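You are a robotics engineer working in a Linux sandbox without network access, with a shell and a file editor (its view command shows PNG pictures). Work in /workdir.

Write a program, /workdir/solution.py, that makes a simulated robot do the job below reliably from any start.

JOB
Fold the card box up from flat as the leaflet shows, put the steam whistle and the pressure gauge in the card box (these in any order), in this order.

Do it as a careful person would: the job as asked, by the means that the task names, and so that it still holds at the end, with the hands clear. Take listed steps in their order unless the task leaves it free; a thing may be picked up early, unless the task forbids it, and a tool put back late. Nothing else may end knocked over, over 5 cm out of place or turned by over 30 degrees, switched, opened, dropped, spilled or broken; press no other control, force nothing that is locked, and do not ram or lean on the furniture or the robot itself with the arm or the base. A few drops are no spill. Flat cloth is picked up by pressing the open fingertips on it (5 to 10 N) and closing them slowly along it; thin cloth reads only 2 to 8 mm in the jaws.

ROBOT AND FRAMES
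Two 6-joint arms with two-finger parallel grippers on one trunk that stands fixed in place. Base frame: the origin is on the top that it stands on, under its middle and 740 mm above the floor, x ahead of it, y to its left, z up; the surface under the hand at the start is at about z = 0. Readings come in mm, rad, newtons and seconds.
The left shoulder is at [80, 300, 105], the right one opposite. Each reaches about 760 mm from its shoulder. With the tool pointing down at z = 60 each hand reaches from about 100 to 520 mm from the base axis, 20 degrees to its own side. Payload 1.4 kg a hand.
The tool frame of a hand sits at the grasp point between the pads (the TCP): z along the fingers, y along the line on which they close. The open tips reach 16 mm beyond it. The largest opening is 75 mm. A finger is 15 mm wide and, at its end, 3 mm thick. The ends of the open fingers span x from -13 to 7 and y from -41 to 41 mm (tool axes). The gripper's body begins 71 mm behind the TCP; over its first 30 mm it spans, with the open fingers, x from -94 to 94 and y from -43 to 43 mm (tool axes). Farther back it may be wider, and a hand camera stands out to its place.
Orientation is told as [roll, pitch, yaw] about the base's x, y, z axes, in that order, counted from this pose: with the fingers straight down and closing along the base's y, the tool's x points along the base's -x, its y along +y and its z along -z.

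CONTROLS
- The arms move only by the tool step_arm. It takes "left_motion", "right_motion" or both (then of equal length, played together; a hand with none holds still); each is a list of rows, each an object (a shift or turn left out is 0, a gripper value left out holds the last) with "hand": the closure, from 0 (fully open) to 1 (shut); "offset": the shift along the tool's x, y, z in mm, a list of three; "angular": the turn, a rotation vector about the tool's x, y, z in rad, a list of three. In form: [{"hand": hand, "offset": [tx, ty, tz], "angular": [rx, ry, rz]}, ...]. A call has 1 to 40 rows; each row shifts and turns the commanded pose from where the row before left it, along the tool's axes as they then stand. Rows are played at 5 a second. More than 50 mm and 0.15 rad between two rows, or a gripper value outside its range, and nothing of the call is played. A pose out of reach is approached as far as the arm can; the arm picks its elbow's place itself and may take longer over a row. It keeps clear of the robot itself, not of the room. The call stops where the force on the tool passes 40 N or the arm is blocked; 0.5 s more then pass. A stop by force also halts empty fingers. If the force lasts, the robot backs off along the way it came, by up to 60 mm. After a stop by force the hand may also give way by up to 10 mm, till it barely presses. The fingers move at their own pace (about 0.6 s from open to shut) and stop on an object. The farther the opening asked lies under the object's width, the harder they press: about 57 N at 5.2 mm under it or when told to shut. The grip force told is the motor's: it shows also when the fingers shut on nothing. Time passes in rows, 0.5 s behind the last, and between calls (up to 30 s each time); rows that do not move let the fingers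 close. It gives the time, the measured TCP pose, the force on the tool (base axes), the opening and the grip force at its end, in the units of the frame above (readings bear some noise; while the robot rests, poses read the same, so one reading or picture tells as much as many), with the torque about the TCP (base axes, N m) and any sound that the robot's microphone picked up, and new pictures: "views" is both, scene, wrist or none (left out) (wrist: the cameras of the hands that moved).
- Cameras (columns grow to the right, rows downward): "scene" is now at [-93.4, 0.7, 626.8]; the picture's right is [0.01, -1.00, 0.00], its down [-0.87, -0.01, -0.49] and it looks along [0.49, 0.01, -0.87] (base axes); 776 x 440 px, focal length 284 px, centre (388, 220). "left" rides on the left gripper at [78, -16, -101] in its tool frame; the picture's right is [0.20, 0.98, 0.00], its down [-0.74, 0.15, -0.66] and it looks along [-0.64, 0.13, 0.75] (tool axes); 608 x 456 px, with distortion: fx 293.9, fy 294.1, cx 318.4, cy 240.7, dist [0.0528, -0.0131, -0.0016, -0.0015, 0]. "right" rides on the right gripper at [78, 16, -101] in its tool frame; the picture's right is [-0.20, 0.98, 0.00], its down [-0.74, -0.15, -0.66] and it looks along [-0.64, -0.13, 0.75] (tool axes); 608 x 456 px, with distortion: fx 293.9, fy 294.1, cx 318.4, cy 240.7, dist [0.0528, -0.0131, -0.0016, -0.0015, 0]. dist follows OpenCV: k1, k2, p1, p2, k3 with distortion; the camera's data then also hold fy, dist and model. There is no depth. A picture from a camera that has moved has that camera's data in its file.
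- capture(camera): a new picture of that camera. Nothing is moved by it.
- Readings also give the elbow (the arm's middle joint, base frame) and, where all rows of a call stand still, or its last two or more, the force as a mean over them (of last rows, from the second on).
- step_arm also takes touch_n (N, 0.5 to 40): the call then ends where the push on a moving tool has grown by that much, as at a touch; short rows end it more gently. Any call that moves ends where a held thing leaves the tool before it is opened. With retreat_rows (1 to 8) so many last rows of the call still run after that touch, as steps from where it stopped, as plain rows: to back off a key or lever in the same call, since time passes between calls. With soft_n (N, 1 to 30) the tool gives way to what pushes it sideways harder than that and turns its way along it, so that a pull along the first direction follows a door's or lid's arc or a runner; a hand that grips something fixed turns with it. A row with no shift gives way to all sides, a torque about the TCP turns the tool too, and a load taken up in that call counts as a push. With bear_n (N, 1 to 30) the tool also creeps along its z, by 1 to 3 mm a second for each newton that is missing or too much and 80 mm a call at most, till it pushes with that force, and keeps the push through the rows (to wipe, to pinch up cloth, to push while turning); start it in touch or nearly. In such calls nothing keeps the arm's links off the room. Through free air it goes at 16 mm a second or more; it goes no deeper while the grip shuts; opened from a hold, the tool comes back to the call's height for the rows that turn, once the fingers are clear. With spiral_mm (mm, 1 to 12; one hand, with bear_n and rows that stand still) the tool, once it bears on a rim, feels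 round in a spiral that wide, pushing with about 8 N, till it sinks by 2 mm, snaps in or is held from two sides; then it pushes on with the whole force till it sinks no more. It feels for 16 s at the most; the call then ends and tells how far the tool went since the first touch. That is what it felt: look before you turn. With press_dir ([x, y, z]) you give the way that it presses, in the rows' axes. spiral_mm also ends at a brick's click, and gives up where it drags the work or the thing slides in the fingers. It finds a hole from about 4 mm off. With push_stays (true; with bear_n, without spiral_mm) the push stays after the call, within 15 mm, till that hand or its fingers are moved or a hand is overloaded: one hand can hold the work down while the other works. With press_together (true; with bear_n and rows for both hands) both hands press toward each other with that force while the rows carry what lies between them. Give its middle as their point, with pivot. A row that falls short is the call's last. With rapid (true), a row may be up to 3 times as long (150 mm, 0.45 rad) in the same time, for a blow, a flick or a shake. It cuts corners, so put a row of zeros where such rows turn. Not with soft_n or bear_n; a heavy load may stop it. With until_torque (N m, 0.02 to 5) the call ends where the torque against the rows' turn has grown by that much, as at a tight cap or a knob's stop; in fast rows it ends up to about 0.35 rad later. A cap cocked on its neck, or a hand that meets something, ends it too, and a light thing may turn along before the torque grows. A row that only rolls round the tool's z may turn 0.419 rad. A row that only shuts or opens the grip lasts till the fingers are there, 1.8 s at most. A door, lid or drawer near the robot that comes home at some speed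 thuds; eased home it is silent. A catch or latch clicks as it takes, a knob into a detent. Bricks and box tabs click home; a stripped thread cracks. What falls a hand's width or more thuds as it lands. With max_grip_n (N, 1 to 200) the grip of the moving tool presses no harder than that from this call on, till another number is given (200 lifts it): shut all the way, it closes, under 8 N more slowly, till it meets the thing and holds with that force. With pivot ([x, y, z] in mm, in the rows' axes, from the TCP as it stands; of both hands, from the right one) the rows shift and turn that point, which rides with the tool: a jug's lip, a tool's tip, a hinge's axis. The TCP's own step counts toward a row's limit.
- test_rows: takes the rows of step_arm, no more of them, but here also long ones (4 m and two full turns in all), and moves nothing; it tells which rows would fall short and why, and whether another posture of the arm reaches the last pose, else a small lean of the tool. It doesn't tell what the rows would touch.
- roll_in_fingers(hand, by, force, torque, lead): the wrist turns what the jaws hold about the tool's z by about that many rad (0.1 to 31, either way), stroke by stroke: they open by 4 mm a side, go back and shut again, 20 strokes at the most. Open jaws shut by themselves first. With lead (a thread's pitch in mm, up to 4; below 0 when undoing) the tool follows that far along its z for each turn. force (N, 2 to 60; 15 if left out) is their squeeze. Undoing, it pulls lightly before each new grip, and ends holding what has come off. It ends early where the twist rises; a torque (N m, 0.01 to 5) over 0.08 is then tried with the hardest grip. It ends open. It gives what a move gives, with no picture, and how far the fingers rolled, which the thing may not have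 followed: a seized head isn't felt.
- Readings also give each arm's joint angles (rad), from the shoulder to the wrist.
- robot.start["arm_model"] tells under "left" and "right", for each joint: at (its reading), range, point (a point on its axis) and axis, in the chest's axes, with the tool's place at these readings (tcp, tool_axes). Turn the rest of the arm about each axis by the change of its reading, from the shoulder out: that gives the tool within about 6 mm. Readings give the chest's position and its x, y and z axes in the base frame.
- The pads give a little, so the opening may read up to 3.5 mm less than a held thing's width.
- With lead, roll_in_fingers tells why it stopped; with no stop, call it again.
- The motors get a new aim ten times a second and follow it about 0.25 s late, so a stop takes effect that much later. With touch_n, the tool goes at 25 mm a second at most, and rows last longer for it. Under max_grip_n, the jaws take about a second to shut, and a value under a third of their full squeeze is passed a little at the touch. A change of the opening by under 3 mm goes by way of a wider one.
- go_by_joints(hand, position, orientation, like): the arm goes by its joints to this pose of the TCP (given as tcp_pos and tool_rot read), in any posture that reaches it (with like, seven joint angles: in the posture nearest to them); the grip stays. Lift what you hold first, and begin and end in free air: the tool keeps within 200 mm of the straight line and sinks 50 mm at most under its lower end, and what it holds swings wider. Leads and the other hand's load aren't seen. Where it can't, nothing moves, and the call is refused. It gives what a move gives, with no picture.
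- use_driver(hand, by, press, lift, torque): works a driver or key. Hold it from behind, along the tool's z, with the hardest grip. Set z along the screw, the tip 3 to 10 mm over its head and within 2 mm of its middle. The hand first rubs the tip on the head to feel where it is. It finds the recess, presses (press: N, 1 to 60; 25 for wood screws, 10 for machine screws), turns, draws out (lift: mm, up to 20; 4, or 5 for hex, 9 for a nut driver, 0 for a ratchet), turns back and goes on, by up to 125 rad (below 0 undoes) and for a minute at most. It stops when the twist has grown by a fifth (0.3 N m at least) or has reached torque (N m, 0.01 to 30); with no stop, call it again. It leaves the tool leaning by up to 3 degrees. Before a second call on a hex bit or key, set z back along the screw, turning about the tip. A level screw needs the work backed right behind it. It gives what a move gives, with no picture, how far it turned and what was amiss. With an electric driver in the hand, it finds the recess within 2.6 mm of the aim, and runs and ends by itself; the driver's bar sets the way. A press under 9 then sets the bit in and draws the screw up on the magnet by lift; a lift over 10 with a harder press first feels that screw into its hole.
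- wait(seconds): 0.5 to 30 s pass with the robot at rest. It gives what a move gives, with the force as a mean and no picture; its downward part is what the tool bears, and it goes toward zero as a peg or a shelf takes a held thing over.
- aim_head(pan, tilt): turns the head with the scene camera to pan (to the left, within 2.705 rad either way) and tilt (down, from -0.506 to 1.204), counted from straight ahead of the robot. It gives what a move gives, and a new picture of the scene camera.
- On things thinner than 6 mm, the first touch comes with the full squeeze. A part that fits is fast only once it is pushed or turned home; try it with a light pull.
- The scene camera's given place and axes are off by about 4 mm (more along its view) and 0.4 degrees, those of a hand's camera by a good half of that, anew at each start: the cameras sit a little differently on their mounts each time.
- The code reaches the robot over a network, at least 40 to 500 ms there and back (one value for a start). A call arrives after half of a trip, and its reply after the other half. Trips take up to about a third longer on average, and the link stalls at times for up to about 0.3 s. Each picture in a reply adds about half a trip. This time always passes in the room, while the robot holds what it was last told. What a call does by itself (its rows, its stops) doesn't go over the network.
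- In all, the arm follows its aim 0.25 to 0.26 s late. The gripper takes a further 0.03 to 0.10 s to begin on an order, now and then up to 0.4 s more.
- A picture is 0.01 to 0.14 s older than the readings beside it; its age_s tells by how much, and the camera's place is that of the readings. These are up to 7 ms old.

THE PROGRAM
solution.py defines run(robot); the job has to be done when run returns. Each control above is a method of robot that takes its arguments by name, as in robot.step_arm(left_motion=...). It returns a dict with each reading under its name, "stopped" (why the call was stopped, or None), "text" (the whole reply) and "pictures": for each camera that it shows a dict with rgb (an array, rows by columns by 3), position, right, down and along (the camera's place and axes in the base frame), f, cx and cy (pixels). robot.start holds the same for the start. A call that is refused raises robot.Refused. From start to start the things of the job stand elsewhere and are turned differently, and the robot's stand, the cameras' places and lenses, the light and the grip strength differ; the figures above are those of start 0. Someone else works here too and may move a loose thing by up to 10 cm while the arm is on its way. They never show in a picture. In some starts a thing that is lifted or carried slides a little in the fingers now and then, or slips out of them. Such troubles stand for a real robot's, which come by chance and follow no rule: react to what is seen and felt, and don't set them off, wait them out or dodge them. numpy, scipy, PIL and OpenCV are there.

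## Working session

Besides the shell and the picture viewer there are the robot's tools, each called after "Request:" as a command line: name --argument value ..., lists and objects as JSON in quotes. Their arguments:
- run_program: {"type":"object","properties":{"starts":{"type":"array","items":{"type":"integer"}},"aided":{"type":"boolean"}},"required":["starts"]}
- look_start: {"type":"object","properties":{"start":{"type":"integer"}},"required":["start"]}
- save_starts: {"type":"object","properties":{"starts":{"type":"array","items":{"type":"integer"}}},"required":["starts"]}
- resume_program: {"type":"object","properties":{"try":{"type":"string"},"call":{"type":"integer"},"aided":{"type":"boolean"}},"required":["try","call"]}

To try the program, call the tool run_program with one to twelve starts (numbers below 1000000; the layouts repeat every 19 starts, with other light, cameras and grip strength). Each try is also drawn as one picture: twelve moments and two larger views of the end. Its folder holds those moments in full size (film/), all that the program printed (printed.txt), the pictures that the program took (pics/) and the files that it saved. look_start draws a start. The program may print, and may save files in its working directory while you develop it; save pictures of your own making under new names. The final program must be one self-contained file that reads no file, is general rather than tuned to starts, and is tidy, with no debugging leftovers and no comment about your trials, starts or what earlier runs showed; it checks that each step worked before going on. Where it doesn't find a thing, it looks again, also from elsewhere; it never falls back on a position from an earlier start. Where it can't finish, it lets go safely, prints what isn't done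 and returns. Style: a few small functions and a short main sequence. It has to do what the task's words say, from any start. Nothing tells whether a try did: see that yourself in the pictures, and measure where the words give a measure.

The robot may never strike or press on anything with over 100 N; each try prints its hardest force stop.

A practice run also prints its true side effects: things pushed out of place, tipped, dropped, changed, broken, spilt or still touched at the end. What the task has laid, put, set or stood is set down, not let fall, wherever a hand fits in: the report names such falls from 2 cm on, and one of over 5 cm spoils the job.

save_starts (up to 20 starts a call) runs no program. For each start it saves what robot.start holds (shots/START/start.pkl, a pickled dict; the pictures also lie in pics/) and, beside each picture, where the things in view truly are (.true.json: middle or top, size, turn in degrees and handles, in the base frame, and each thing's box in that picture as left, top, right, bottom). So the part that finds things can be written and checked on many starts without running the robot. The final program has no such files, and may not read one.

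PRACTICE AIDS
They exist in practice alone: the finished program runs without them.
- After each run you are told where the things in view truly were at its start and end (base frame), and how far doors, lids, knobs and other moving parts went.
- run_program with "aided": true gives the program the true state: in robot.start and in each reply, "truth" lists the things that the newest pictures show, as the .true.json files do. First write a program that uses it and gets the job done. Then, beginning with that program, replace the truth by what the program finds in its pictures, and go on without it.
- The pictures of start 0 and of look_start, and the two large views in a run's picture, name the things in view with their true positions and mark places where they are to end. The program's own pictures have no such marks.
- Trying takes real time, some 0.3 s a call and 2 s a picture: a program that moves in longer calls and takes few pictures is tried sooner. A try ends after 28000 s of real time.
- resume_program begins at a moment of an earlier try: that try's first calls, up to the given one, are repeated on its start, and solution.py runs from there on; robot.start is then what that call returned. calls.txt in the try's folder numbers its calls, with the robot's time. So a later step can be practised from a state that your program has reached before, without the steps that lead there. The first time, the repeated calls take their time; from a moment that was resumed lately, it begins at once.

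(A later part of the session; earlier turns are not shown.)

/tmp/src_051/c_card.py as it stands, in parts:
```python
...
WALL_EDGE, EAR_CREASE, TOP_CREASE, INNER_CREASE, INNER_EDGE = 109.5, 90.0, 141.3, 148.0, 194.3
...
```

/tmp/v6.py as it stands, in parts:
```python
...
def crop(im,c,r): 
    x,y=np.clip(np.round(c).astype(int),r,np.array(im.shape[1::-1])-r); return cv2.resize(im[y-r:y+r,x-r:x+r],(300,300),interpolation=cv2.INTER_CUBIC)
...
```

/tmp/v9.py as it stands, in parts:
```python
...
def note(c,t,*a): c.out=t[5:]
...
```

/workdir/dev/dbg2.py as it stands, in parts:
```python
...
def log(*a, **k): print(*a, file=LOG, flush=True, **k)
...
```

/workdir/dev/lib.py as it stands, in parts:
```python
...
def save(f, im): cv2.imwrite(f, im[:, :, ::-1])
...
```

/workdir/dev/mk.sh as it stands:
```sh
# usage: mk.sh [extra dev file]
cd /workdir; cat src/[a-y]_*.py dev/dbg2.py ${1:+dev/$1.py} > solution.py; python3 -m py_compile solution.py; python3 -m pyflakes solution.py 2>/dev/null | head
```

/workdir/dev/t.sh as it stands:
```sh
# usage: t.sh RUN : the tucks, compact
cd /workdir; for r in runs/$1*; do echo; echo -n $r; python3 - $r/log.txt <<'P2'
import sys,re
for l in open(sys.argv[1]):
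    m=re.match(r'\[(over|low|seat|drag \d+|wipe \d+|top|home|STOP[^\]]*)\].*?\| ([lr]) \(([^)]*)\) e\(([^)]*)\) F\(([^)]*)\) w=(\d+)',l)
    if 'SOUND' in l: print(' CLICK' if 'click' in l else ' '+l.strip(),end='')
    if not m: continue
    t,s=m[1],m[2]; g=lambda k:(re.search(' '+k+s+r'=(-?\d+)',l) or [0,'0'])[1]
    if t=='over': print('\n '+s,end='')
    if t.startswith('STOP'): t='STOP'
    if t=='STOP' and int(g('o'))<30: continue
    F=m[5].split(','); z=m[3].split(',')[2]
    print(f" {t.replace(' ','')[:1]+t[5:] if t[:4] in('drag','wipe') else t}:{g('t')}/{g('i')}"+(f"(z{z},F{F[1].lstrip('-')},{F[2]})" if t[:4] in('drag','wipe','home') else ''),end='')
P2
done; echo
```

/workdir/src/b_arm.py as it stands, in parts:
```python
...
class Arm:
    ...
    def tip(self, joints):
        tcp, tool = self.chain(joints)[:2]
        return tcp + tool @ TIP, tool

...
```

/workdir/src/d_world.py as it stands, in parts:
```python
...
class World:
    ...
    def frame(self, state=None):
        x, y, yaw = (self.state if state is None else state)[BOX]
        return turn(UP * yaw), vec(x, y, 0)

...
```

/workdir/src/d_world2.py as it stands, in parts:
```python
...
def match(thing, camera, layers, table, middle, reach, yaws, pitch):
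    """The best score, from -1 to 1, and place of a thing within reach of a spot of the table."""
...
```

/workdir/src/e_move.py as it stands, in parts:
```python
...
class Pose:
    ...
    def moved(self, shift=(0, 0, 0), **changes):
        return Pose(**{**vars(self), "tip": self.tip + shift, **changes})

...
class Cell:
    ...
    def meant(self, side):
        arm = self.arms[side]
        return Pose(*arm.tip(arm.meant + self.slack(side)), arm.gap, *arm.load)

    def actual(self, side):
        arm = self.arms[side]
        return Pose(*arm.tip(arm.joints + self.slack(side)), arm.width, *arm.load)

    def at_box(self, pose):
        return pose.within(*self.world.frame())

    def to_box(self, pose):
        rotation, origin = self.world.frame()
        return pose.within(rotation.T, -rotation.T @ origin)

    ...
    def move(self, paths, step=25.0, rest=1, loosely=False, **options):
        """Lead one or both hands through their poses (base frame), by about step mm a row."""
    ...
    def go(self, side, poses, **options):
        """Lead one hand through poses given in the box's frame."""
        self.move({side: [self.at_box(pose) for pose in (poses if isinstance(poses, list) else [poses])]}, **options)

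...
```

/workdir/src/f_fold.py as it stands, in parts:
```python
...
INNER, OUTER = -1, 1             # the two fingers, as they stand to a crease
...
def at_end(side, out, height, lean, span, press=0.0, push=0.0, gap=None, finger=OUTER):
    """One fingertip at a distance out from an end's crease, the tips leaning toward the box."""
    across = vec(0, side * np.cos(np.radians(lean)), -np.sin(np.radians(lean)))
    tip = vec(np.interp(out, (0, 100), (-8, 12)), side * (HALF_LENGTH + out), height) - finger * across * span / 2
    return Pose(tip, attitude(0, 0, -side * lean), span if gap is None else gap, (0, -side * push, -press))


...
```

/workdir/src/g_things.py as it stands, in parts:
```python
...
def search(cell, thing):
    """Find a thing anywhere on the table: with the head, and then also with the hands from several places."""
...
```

View /tmp/m.png

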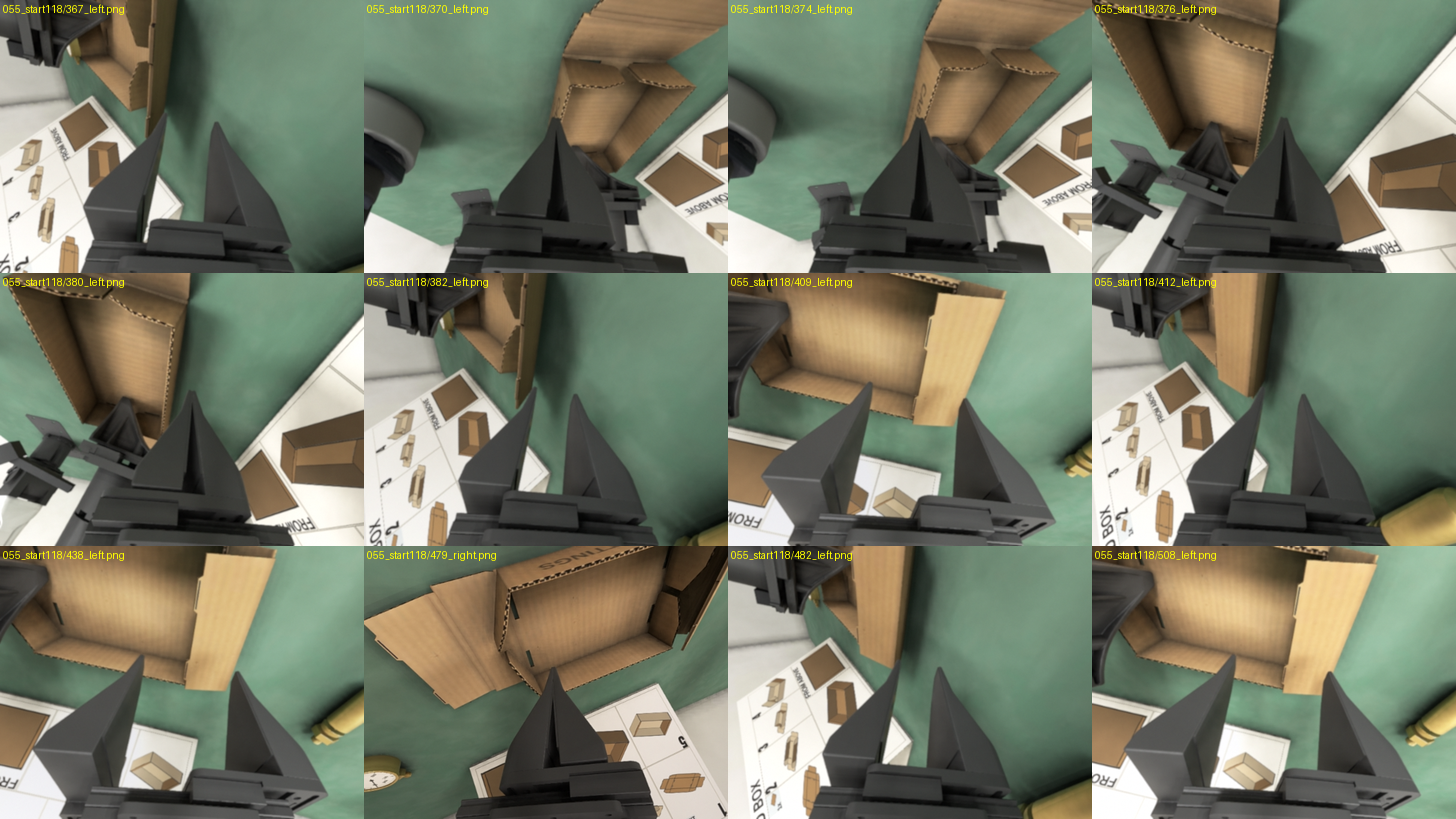

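Request:
run_program --starts '[118]' --aided true

```text
start 118: the program ran to its end; ended at 894 s after 469 calls; force stops 2, the hardest at 40 N; side effects: none; picture: runs/056_start118/film.png
truly, at the start (base frame, mm): card box middle [265.0, -60.0, 2.0], turned -18.0 degrees; steam whistle middle [350.0, 212.0, 14.0], turned -61.0 degrees; card box inside top [267.0, -57.0, 3.0], turned -18.0 degrees; pressure gauge middle [383.0, -317.0, 12.0], turned 111.0 degrees; card box right front ear middle [351.0, -176.0, 2.0], turned to 0.0 degrees (shut 90.0, open 0.0); card box right inner wall middle [429.0, -113.0, 2.0], turned to 0.0 degrees (shut 90.0, open 0.0); card box right wall top middle [403.0, -105.0, 2.0], turned to 0.0 degrees (shut 90.0, open 0.0); card box right outer wall middle [377.0, -96.0, 2.0], turned to 0.0 degrees (shut 90.0, open 0.0); card box front wall middle [239.0, -142.0, 2.0], turned to 0.0 degrees (shut 90.0, open 0.0); card box right back ear middle [402.0, -16.0, 2.0], turned to 0.0 degrees (shut 90.0, open 0.0); box leaflet middle [568.0, -34.0, 133.0], turned -88.0 degrees; card box back wall middle [292.0, 21.0, 2.0], turned to 0.0 degrees (shut 90.0, open 0.0); card box left back ear middle [180.0, 56.0, 2.0], turned to 0.0 degrees (shut 90.0, open 0.0); card box left front ear middle [128.0, -105.0, 2.0], turned to 0.0 degrees (shut 90.0, open 0.0); card box left outer wall middle [154.0, -24.0, 2.0], turned to 0.0 degrees (shut 90.0, open 0.0); card box left wall top middle [128.0, -16.0, 2.0], turned to 0.0 degrees (shut 90.0, open 0.0)
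truly, at the end (base frame, mm): card box middle [243.0, -10.0, 1.0], turned -94.0 degrees; steam whistle middle [217.0, -9.0, 17.0], turned 177.0 degrees; card box inside top [247.0, -10.0, 3.0], turned -94.0 degrees; pressure gauge middle [275.0, -1.0, 14.0], turned 156.0 degrees; card box left wall top middle [250.0, 80.0, 49.0], turned to 93.3 degrees (shut 90.0, open 0.0); card box right wall top middle [237.0, -100.0, 49.0], turned to 91.5 degrees (shut 90.0, open 0.0); card box left outer wall middle [250.0, 83.0, 26.0], turned to 89.4 degrees (shut 90.0, open 0.0); card box right outer wall middle [237.0, -104.0, 26.0], turned to 89.4 degrees (shut 90.0, open 0.0); card box left inner wall middle [249.0, 76.0, 25.0], turned to 85.8 degrees (shut 90.0, open 0.0); card box right inner wall middle [238.0, -96.0, 26.0], turned to 87.7 degrees (shut 90.0, open 0.0); card box right front ear middle [202.0, -98.0, 25.0], turned to 89.5 degrees (shut 90.0, open 0.0); card box back wall middle [305.0, -14.0, 26.0], turned to 90.5 degrees (shut 90.0, open 0.0); card box front wall middle [182.0, -6.0, 26.0], turned to 88.7 degrees (shut 90.0, open 0.0); box leaflet middle [568.0, -34.0, 133.0], turned -88.0 degrees
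truly, parts that move: card box right front ear turns from 90 (shut) to 0 (open) degrees: 0 at the start, -78.9 to 154.2 on the way, 89.5 at the end; card box right inner wall turns from 90 (shut) to 0 (open) degrees: 0 at the start, 0 to 108.6 on the way, 87.7 at the end; card box right wall top turns from 90 (shut) to 0 (open) degrees: 0 at the start, -1.2 to 99.3 on the way, 91.5 at the end; card box right outer wall turns from 90 (shut) to 0 (open) degrees: 0 at the start, -0.2 to 90.6 on the way, 89.4 at the end; card box front wall turns from 90 (shut) to 0 (open) degrees: 0 at the start, 0 to 161.4 on the way, 88.7 at the end; card box right back ear turns from 90 (shut) to 0 (open) degrees: 0 at the start, -77.5 to 158.8 on the way, 89.5 at the end; card box back wall turns from 90 (shut) to 0 (open) degrees: 0 at the start, -0.1 to 160.7 on the way, 90.5 at the end; card box left back ear turns from 90 (shut) to 0 (open) degrees: 0 at the start, -77.5 to 163.3 on the way, 89.5 at the end
```

```bash
cd /workdir; sh dev/t.sh 056; cat > dev/peek.py <<'E'
def run(robot):
    r = robot.start
    print({k: v for k, v in r.items() if k in ('clock', 'stopped', 'heard') or k.endswith(('tcp_pos', 'tool_rot', 'force', 'width'))})
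    T = {}
    for c in ('left', 'right', 'scene'):
        for t in robot.capture(camera=c).get('truth', []): T[t['name']] = t
    print('; '.join(f"{n[9:]} {t.get('now')}" for n, t in T.items() if 'now' in t), T['card box'])
E
cp dev/peek.py solution.py
```

```text
runs/056_start118
 l over:99/32 low:99/48 seat:69/111 d10:70/110(z6,F3,27) STOP:73/106 CLICK top:82/98 home:95/86(z46,F0,28)
 r over:98/34 low:99/47 seat:72/108 CLICK d10:82/99(z4,F2,27) STOP:81/98 top:81/98 home:93/88(z49,F1,27)
```

Request:
resume_program --try "055_start118" --call 362 --aided true

```text
start 118: the program ran to its end; ended at 689 s after 3 calls; force stops 1, the hardest at 40 N; side effects: kit box front is still touched; kit box left side is still touched; picture: runs/057_start118/film.png
truly, at the start (base frame, mm): card box middle [265.0, -60.0, 2.0], turned -18.0 degrees; steam whistle middle [350.0, 212.0, 14.0], turned -61.0 degrees; card box inside top [267.0, -57.0, 3.0], turned -18.0 degrees; pressure gauge middle [383.0, -317.0, 12.0], turned 111.0 degrees; card box right front ear middle [351.0, -176.0, 2.0], turned to 0.0 degrees (shut 90.0, open 0.0); card box right inner wall middle [429.0, -113.0, 2.0], turned to 0.0 degrees (shut 90.0, open 0.0); card box right wall top middle [403.0, -105.0, 2.0], turned to 0.0 degrees (shut 90.0, open 0.0); card box right outer wall middle [377.0, -96.0, 2.0], turned to 0.0 degrees (shut 90.0, open 0.0); card box front wall middle [239.0, -142.0, 2.0], turned to 0.0 degrees (shut 90.0, open 0.0); card box right back ear middle [402.0, -16.0, 2.0], turned to 0.0 degrees (shut 90.0, open 0.0); box leaflet middle [568.0, -34.0, 133.0], turned -88.0 degrees; card box back wall middle [292.0, 21.0, 2.0], turned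 to 0.0 degrees (shut 90.0, open 0.0); card box left back ear middle [180.0, 56.0, 2.0], turned to 0.0 degrees (shut 90.0, open 0.0); card box left front ear middle [128.0, -105.0, 2.0], turned to 0.0 degrees (shut 90.0, open 0.0); card box left outer wall middle [154.0, -24.0, 2.0], turned to 0.0 degrees (shut 90.0, open 0.0); card box left wall top middle [128.0, -16.0, 2.0], turned to 0.0 degrees (shut 90.0, open 0.0)
truly, at the end (base frame, mm): card box middle [306.0, -20.0, 2.0], turned -89.0 degrees; steam whistle middle [315.0, 338.0, 14.0], turned -92.0 degrees; card box inside top [310.0, -20.0, 3.0], turned -89.0 degrees; pressure gauge middle [383.0, -317.0, 12.0], turned 111.0 degrees; card box left front ear middle [221.0, 95.0, 2.0], turned to 0.7 degrees (shut 90.0, open 0.0); card box left outer wall middle [305.0, 97.0, 2.0], turned to -0.0 degrees (shut 90.0, open 0.0); card box right front ear middle [223.0, -138.0, 2.0], turned to 0.7 degrees (shut 90.0, open 0.0); card box left wall top middle [305.0, 124.0, 2.0], turned to 0.1 degrees (shut 90.0, open 0.0); card box front wall middle [221.0, -21.0, 2.0], turned to 0.0 degrees (shut 90.0, open 0.0); card box left inner wall middle [305.0, 151.0, 2.0], turned to 0.6 degrees (shut 90.0, open 0.0); card box right outer wall middle [308.0, -138.0, 2.0], turned to 0.2 degrees (shut 90.0, open 0.0); card box right wall top middle [308.0, -165.0, 2.0], turned to 0.0 degrees (shut 90.0, open 0.0); card box left back ear middle [378.0, 97.0, 22.0], turned to -0.8 degrees (shut 90.0, open 0.0); card box right inner wall middle [308.0, -192.0, 2.0], turned to 0.3 degrees (shut 90.0, open 0.0); card box back wall middle [379.0, -20.0, 23.0], turned to 61.8 degrees (shut 90.0, open 0.0); box leaflet middle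 [568.0, -34.0, 133.0], turned -88.0 degrees
truly, parts that move: card box right front ear turns from 90 (shut) to 0 (open) degrees: 0 at the start, 0 to 1.1 on the way, 0.7 at the end; card box right inner wall turns from 90 (shut) to 0 (open) degrees: 0 at the start, 0 to 0.7 on the way, 0.3 at the end; card box right wall top turns from 90 (shut) to 0 (open) degrees: 0 at the start, -0.6 to 0.2 on the way, 0 at the end; card box right outer wall turns from 90 (shut) to 0 (open) degrees: 0 at the start, 0 to 1 on the way, 0.2 at the end; card box front wall turns from 90 (shut) to 0 (open) degrees: 0 at the start, -0.1 to 1.2 on the way, 0 at the end; card box right back ear turns from 90 (shut) to 0 (open) degrees: 0 at the start, 0 to 0.8 on the way, 0 at the end; card box back wall turns from 90 (shut) to 0 (open) degrees: 0 at the start, -0.1 to 133.2 on the way, 61.8 at the end; card box left back ear turns from 90 (shut) to 0 (open) degrees: 0 at the start, -0.8 to 0.8 on the way, -0.8 at the end
{'stopped': None, 'clock': 688.0, 'left_tcp_pos': [255.1, 69.4, 19.6], 'left_tool_rot': [0.073, -0.058, 0.005], 'left_force': [0.9, -0.4, 1.6], 'left_mean force': [0.61, -0.72, 2.51], 'left_width': 0.0, 'left_grasp_force': 39.4, 'right_tcp_pos': [251.6, -97.4, 14.2], 'right_tool_rot': [0.218, -0.091, -0.014], 'right_force': [0.4, 0.6, 14.0], 'right_mean force': [0.55, -0.03, 13.69], 'right_width': 0.1, 'right_grasp_force': 46.2}
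left front ear 0.7; left outer wall -0.0; right front ear 0.7; left wall top 0.1; front wall 0.0; left inner wall 0.6; right outer wall 0.2; right wall top 0.0; left back ear -0.8; right inner wall 0.3; right back ear 0.0; back wall 61.8 {'name': 'card box', 'centre': [306.0, -20.0, 2.0], 'size': [186.0, 123.0, 3.0], 'yaw': -89.0, 'tilt': 0, 'foot_top_z': [0.0, 3.0]}
```

```bash
cd /workdir; cp dev/final_v1.py solution.py; for r in 051 052 053; do sh dev/t.sh $r; done | cut -c1-330 | grep -E "runs|w14|d13" | grep -B1 -E "w14|d13" | grep -v '^--' ; for r in 051 052 053; do sh dev/t.sh $r; done | grep -c over
```

```text
runs/051_start65
 l over:93/38 low:99/49 seat:69/111 d10:71/109(z7,F3,27) w12:79/102(z2,F11,12) seat:78/102 CLICK w14:81/100(z1,F13,14) top:82/97 home:95/86(z45,F1,30)
runs/051_start66
 r over:91/37 low:99/47 seat:69/111 d10:70/110(z6,F2,26) w12:74/106(z1,F10,9) seat:76/104 CLICK w14:81/99(z-0,F13,11) top:82/97 home:89/92(z45,F2,28)
runs/053_start73
 r over:94/32 low:99/47 seat:68/112 d10:70/110(z7,F2,29) w12:70/104(z3,F11,9) seat:76/104 CLICK w14:81/99(z-2,F12,10) top:82/97 home:91/90(z45,F1,27)
46
```

```bash
cd /workdir; python3 - <<'E'
import glob,re
# the number of step calls between looks in the tuck, for unaided runs
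for d in sorted(glob.glob('runs/05[45]_*')):
    L=[l.split() for l in open(d+'/calls.txt') if l.split()[0].isdigit()]
    runs=[];n=0
    for l in L:
        if l[3]=='capture':
            if n>=9: runs.append((int(l[0]),n))
            n=0
        else: n+=1
    print(d[5:],[r for r in runs if r[0]>250])
E
```

```text
054_start100 [(307, 14), (354, 12), (397, 9), (440, 9)]
054_start101 [(357, 14), (402, 11), (441, 17), (456, 12), (472, 14), (484, 9), (495, 9), (516, 16), (538, 10)]
054_start102 [(366, 13), (406, 14), (453, 12), (469, 11), (481, 9), (492, 9)]
054_start103 [(328, 14), (374, 13), (411, 10), (445, 11)]
054_start104 [(308, 14), (358, 15), (399, 10), (417, 13), (429, 9), (444, 13)]
054_start105 [(316, 14), (358, 14), (403, 12), (419, 11), (438, 18), (450, 9), (461, 9)]
054_start106 [(319, 16), (366, 14), (405, 11), (439, 29), (459, 9)]
054_start107 [(312, 14), (354, 14), (395, 11), (417, 17), (429, 9), (440, 9)]
054_start108 [(327, 11), (364, 11), (414, 12), (441, 9), (453, 10)]
054_start109 [(365, 13), (406, 17), (448, 11), (482, 12)]
054_start110 [(333, 14), (377, 16), (416, 11), (436, 15), (461, 12)]
054_start111 [(318, 14), (361, 15), (401, 12), (445, 39), (465, 9)]
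055_start112 [(385, 14), (428, 15), (469, 11), (491, 17), (515, 13)]
055_start113 [(363, 14), (405, 14), (448, 12), (464, 11)]
055_start114 [(284, 14), (324, 12), (362, 10), (394, 27), (430, 33), (451, 9)]
055_start115 [(344, 14), (385, 13), (427, 10), (461, 12)]
055_start116 [(338, 13), (377, 14), (411, 11), (441, 12), (480, 12)]
055_start117 [(335, 14), (376, 13), (414, 10), (451, 11)]
055_start118 [(378, 24), (406, 24), (475, 24), (523, 17), (558, 23), (597, 12), (626, 17)]
055_start2119 [(375, 13), (414, 13), (455, 10), (489, 29), (513, 11)]
055_start3120 [(384, 14), (446, 13), (488, 13), (510, 17), (538, 27), (569, 28), (597, 27), (619, 11)]
055_start4121 [(385, 17), (434, 14), (464, 9), (479, 13), (510, 26), (531, 9)]
055_start5122 [(328, 12), (370, 14), (409, 11), (443, 29), (462, 9)]
055_start6123 [(293, 14), (333, 14), (377, 9), (415, 9)]
```

```bash
cd /workdir; python3 - <<'E'
from PIL import Image
fs=['runs/055_start118/film/06_775s.png','runs/055_start118/film/07_905s.png','runs/055_start118/film/09_1101s.png']
ims=[Image.open(f).convert('RGB') for f in fs]; print(ims[0].size)
W,H=ims[0].size
M=Image.new('RGB',(1500,900))
for i,im in enumerate(ims):
    M.paste(im.crop((int(W*.39),int(H*.33),int(W*.55),int(H*.6))).resize((500,470),Image.LANCZOS),(i*500,0))
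for i,(f,b) in enumerate([('409_left',(250,0,500,230)),('479_right',(380,0,608,210)),('508_left',(250,0,500,230))]):
    M.paste(Image.open(f'runs/055_start118/pics/{f}.png').convert('RGB').crop(b).resize((500,430),Image.LANCZOS),(i*500,470))
M.save('/tmp/m.png')
E
```

```text
(640, 400)
```

View /tmp/m.png

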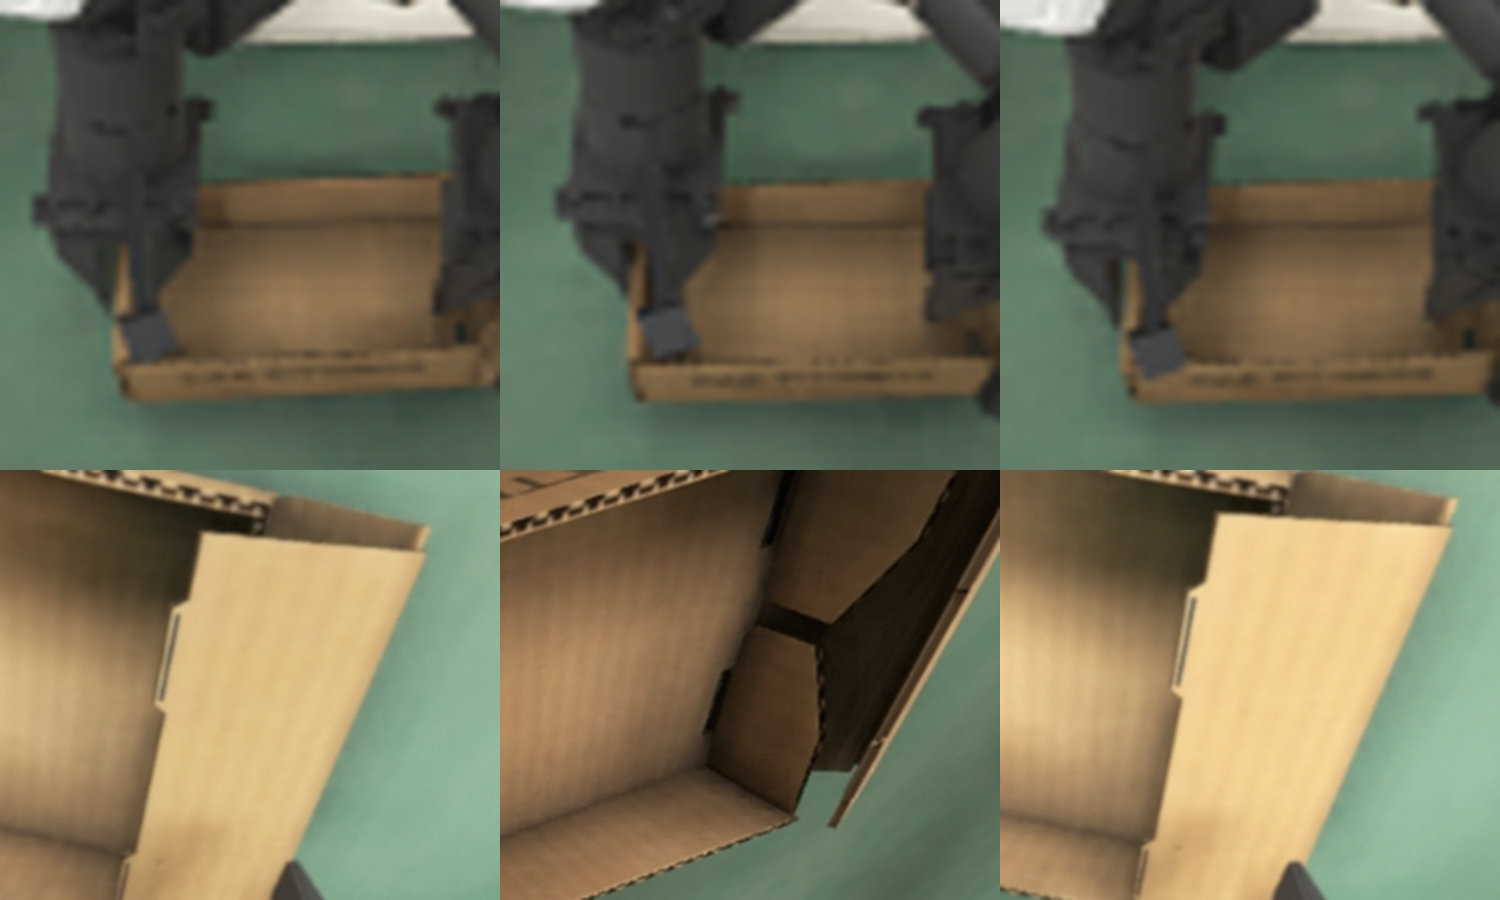

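```bash
cd /workdir; cat > dev/u.py <<'E'
import sys,re,glob
for r in sorted(sum((glob.glob(f'runs/{a}*') for a in sys.argv[1:]),[])):
    out=r[5:].replace('_start',':')
    for l in open(r+'/log.txt'):
        m=re.match(r'\[(over|seat|drag \d+|wipe \d+|mid|pull \d+|home|STOP[^\]]*)\].*?\| ([lr]) \(([^)]*)\) e\(([^)]*)\) F\(([^)]*)\) w=(\d+)',l)
        if 'SOUND' in l and 'click' in l: out+=' CLICK'
        if l.startswith('MODE'): out+=' ['+l[5:].strip()+']'
        if not m: continue
        t,s=m[1],m[2]; g=lambda k:(re.search(' '+k+s+r'=(-?\d+)',l) or [0,'0'])[1]
        if t=='over': out+='\n  '+s; continue
        if t=='home': out+=' home'+g('t'); continue
        if t.startswith('STOP'):
            if int(g('o'))<30: continue
            t='X'
        F=m[5].split(','); p=m[3].split(',')
        out+=f" {t[0]}{t[5:]}:{g('o')}/{g('t')}/{g('i')}"+(f"(y{p[1].lstrip('-')}z{p[2]}F{F[1].lstrip('-')},{F[2]})" if t[0] in 'wmp' else '')
    print(out)
E
python3 dev/u.py 051 052 053 056 | grep -E " w1|X:" | cut -c1-200
```

```text
  l s:90/69/111 d10:90/70/110 CLICK w12:90/82/99(y96z2F11,10) home95
  l s:90/69/111 d10:91/72/108 CLICK w12:90/81/99(y100z3F10,12) home95
  l s:90/70/110 CLICK d10:90/79/101 X:90/79/100 home95
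  l s:90/70/110 d10:90/71/109 CLICK w12:90/81/100(y99z1F11,10) home95
  r s:90/69/111 d10:90/70/110 CLICK w12:90/81/100(y101z1F11,10) home95
  l s:90/69/111 d10:90/70/110 CLICK w12:90/81/100(y99z-0F11,9) home92
  l s:90/69/111 d10:90/71/109 w12:90/79/102(y97z2F11,12) s:90/78/102 CLICK w14:90/81/100(y101z1F13,14) home95
  r s:90/69/111 d10:90/71/110 CLICK w12:90/82/98(y96z1F11,10) home90
  l s:90/69/111 d10:91/70/110 CLICK w12:90/80/100(y99z2F12,11) home95
  r s:90/69/111 d10:90/70/110 w12:90/74/106(y95z1F10,9) s:90/76/104 CLICK w14:90/81/99(y99z-0F13,11) home89
  l s:90/70/110 d10:90/74/107 CLICK w12:90/82/99(y97z4F11,12) home95
  r s:90/71/110 d10:90/76/104 CLICK w12:90/81/100(y96z1F12,10) home90
  l s:90/69/111 d10:90/75/106 CLICK w12:90/81/99(y100z3F10,12) home95
  r s:90/70/110 d10:90/71/109 CLICK w12:90/81/99(y99z1F9,11) home95 X:89/93/86
  l s:90/69/111 d10:90/75/105 w12:90/78/102(y101z2F11,12) CLICK s:90/80/101 home94
  l s:90/69/111 d10:90/71/110 X:90/77/102 CLICK home94
  r s:90/69/111 d10:90/70/110 CLICK w12:90/81/99(y99z2F11,13) home94 X:89/92/87
  r s:90/69/111 d10:90/72/108 CLICK w12:90/81/99(y102z3F11,14) home95
  l s:90/72/108 d10:91/75/105 CLICK w12:90/82/98(y100z6F10,14) home94
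  r s:91/69/111 d10:90/69/111 CLICK w12:90/81/99(y103z2F10,11) home95
  l s:90/70/110 d10:90/71/109 CLICK w12:90/81/99(y99z3F10,11) home89
  r s:90/69/111 d10:90/70/110 CLICK w12:90/81/99(y100z1F10,8) home95
  l s:90/70/110 d10:90/74/106 CLICK w12:90/81/99(y100z3F11,11) home94
  r s:90/68/112 d10:90/70/110 w12:89/70/104(y93z3F11,9) s:90/76/104 CLICK w14:90/81/99(y100z-2F12,10) home91
  r s:90/69/111 d10:90/70/110 X:90/76/104 CLICK home93
  l s:90/71/109 d10:90/73/107 CLICK w12:90/81/99(y99z2F10,11) home94
  r s:90/70/110 d10:90/72/108 CLICK w12:90/82/98(y95z0F11,10) home94
  l s:90/69/111 d10:90/70/110 CLICK w12:90/82/99(y100z2F11,12) home94
  r s:90/69/111 d10:90/70/110 CLICK w12:90/82/99(y102z2F11,12) home95
  l s:90/69/111 d10:90/70/110 CLICK w12:90/82/99(y99z2F10,10) home95
  r s:90/69/111 d10:90/70/110 CLICK w12:90/81/100(y102z2F11,11) home95
  l s:90/69/111 d10:90/70/110 CLICK w12:90/81/99(y99z2F11,10) home95
  r s:90/69/111 d10:90/71/109 CLICK w12:90/81/99(y101z1F10,10) home95
  l s:90/70/110 d10:90/76/104 CLICK w12:90/81/99(y100z3F11,13) home95
  l s:90/69/111 d10:90/70/110 X:90/73/106 CLICK home95
  r s:90/72/108 CLICK d10:90/82/99 X:90/81/98 home93
```

```bash
cd /workdir; cat > dev/e28.py <<'E'
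SEEN = {}
def pack(cell): pass
def tuck(cell, side):
    shift = np.zeros(3); SEEN[side] = SEEN.get(side, 0) + 1
    def pinch(height, press=0.0):
        return at_end(side, 2, height, -5, 10, press, gap=0).moved(shift)
    def inner(out, height, press=0.0, push=0.0):
        return cell.at_box(at_end(side, out, height, -4, 18, press, -push, finger=INNER).moved(shift))
    holding = cell.meant(-side)
    for wipe in ((0, 0) if SEEN[side] == 1 else (12, 16, 20, 24, 27)):
        cell.go(side, pinch(13), step=8, rest=6, max_grip_n=22)
        note(cell, "seat", side)
        shift[1] = cell.to_box(cell.actual(side)).tip[1] - side * EAR_CREASE
        if wipe and not cell.clicks:
            braced = holding.moved(force=holding.force - cell.world.frame()[0][:, 1] * side * (wipe - 10))
            cell.move({side: [inner(-10, 10), inner(-10, 19), inner(-8, 19, 0, wipe), inner(-8, 8, min(wipe, 18), wipe)],
                       -side: [holding, holding, braced, braced]}, step=4, rest=2, max_grip_n=200)
            note(cell, f"wipe {wipe}", side, -side)
            cell.move({side: [inner(-10, 7), inner(-10, 14)], -side: holding}, step=6)
        if cell.clicks:
            break
    poses = (2, 12, 0, 10, 0, 0, cell.arms[side].gap), (8, 12, 0, 22), (14, 12, 0, 36), (28, 14, 10, 62), (34, 80, 10, 70)
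    cell.go(side, [at_end(side, *pose).moved(shift) for pose in poses], step=10, max_grip_n=200)
E
sh dev/mk.sh e28; sed -n 340,392p src/f_fold.py | grep -n "note" 
```

```text
17:    note(cell, "over", side)
19:    note(cell, "low", side)
35:        note(cell, "seat", side)
40:            note(cell, f"drag {grip}", side)
45:            note(cell, f"wipe {wipe}", side)
```

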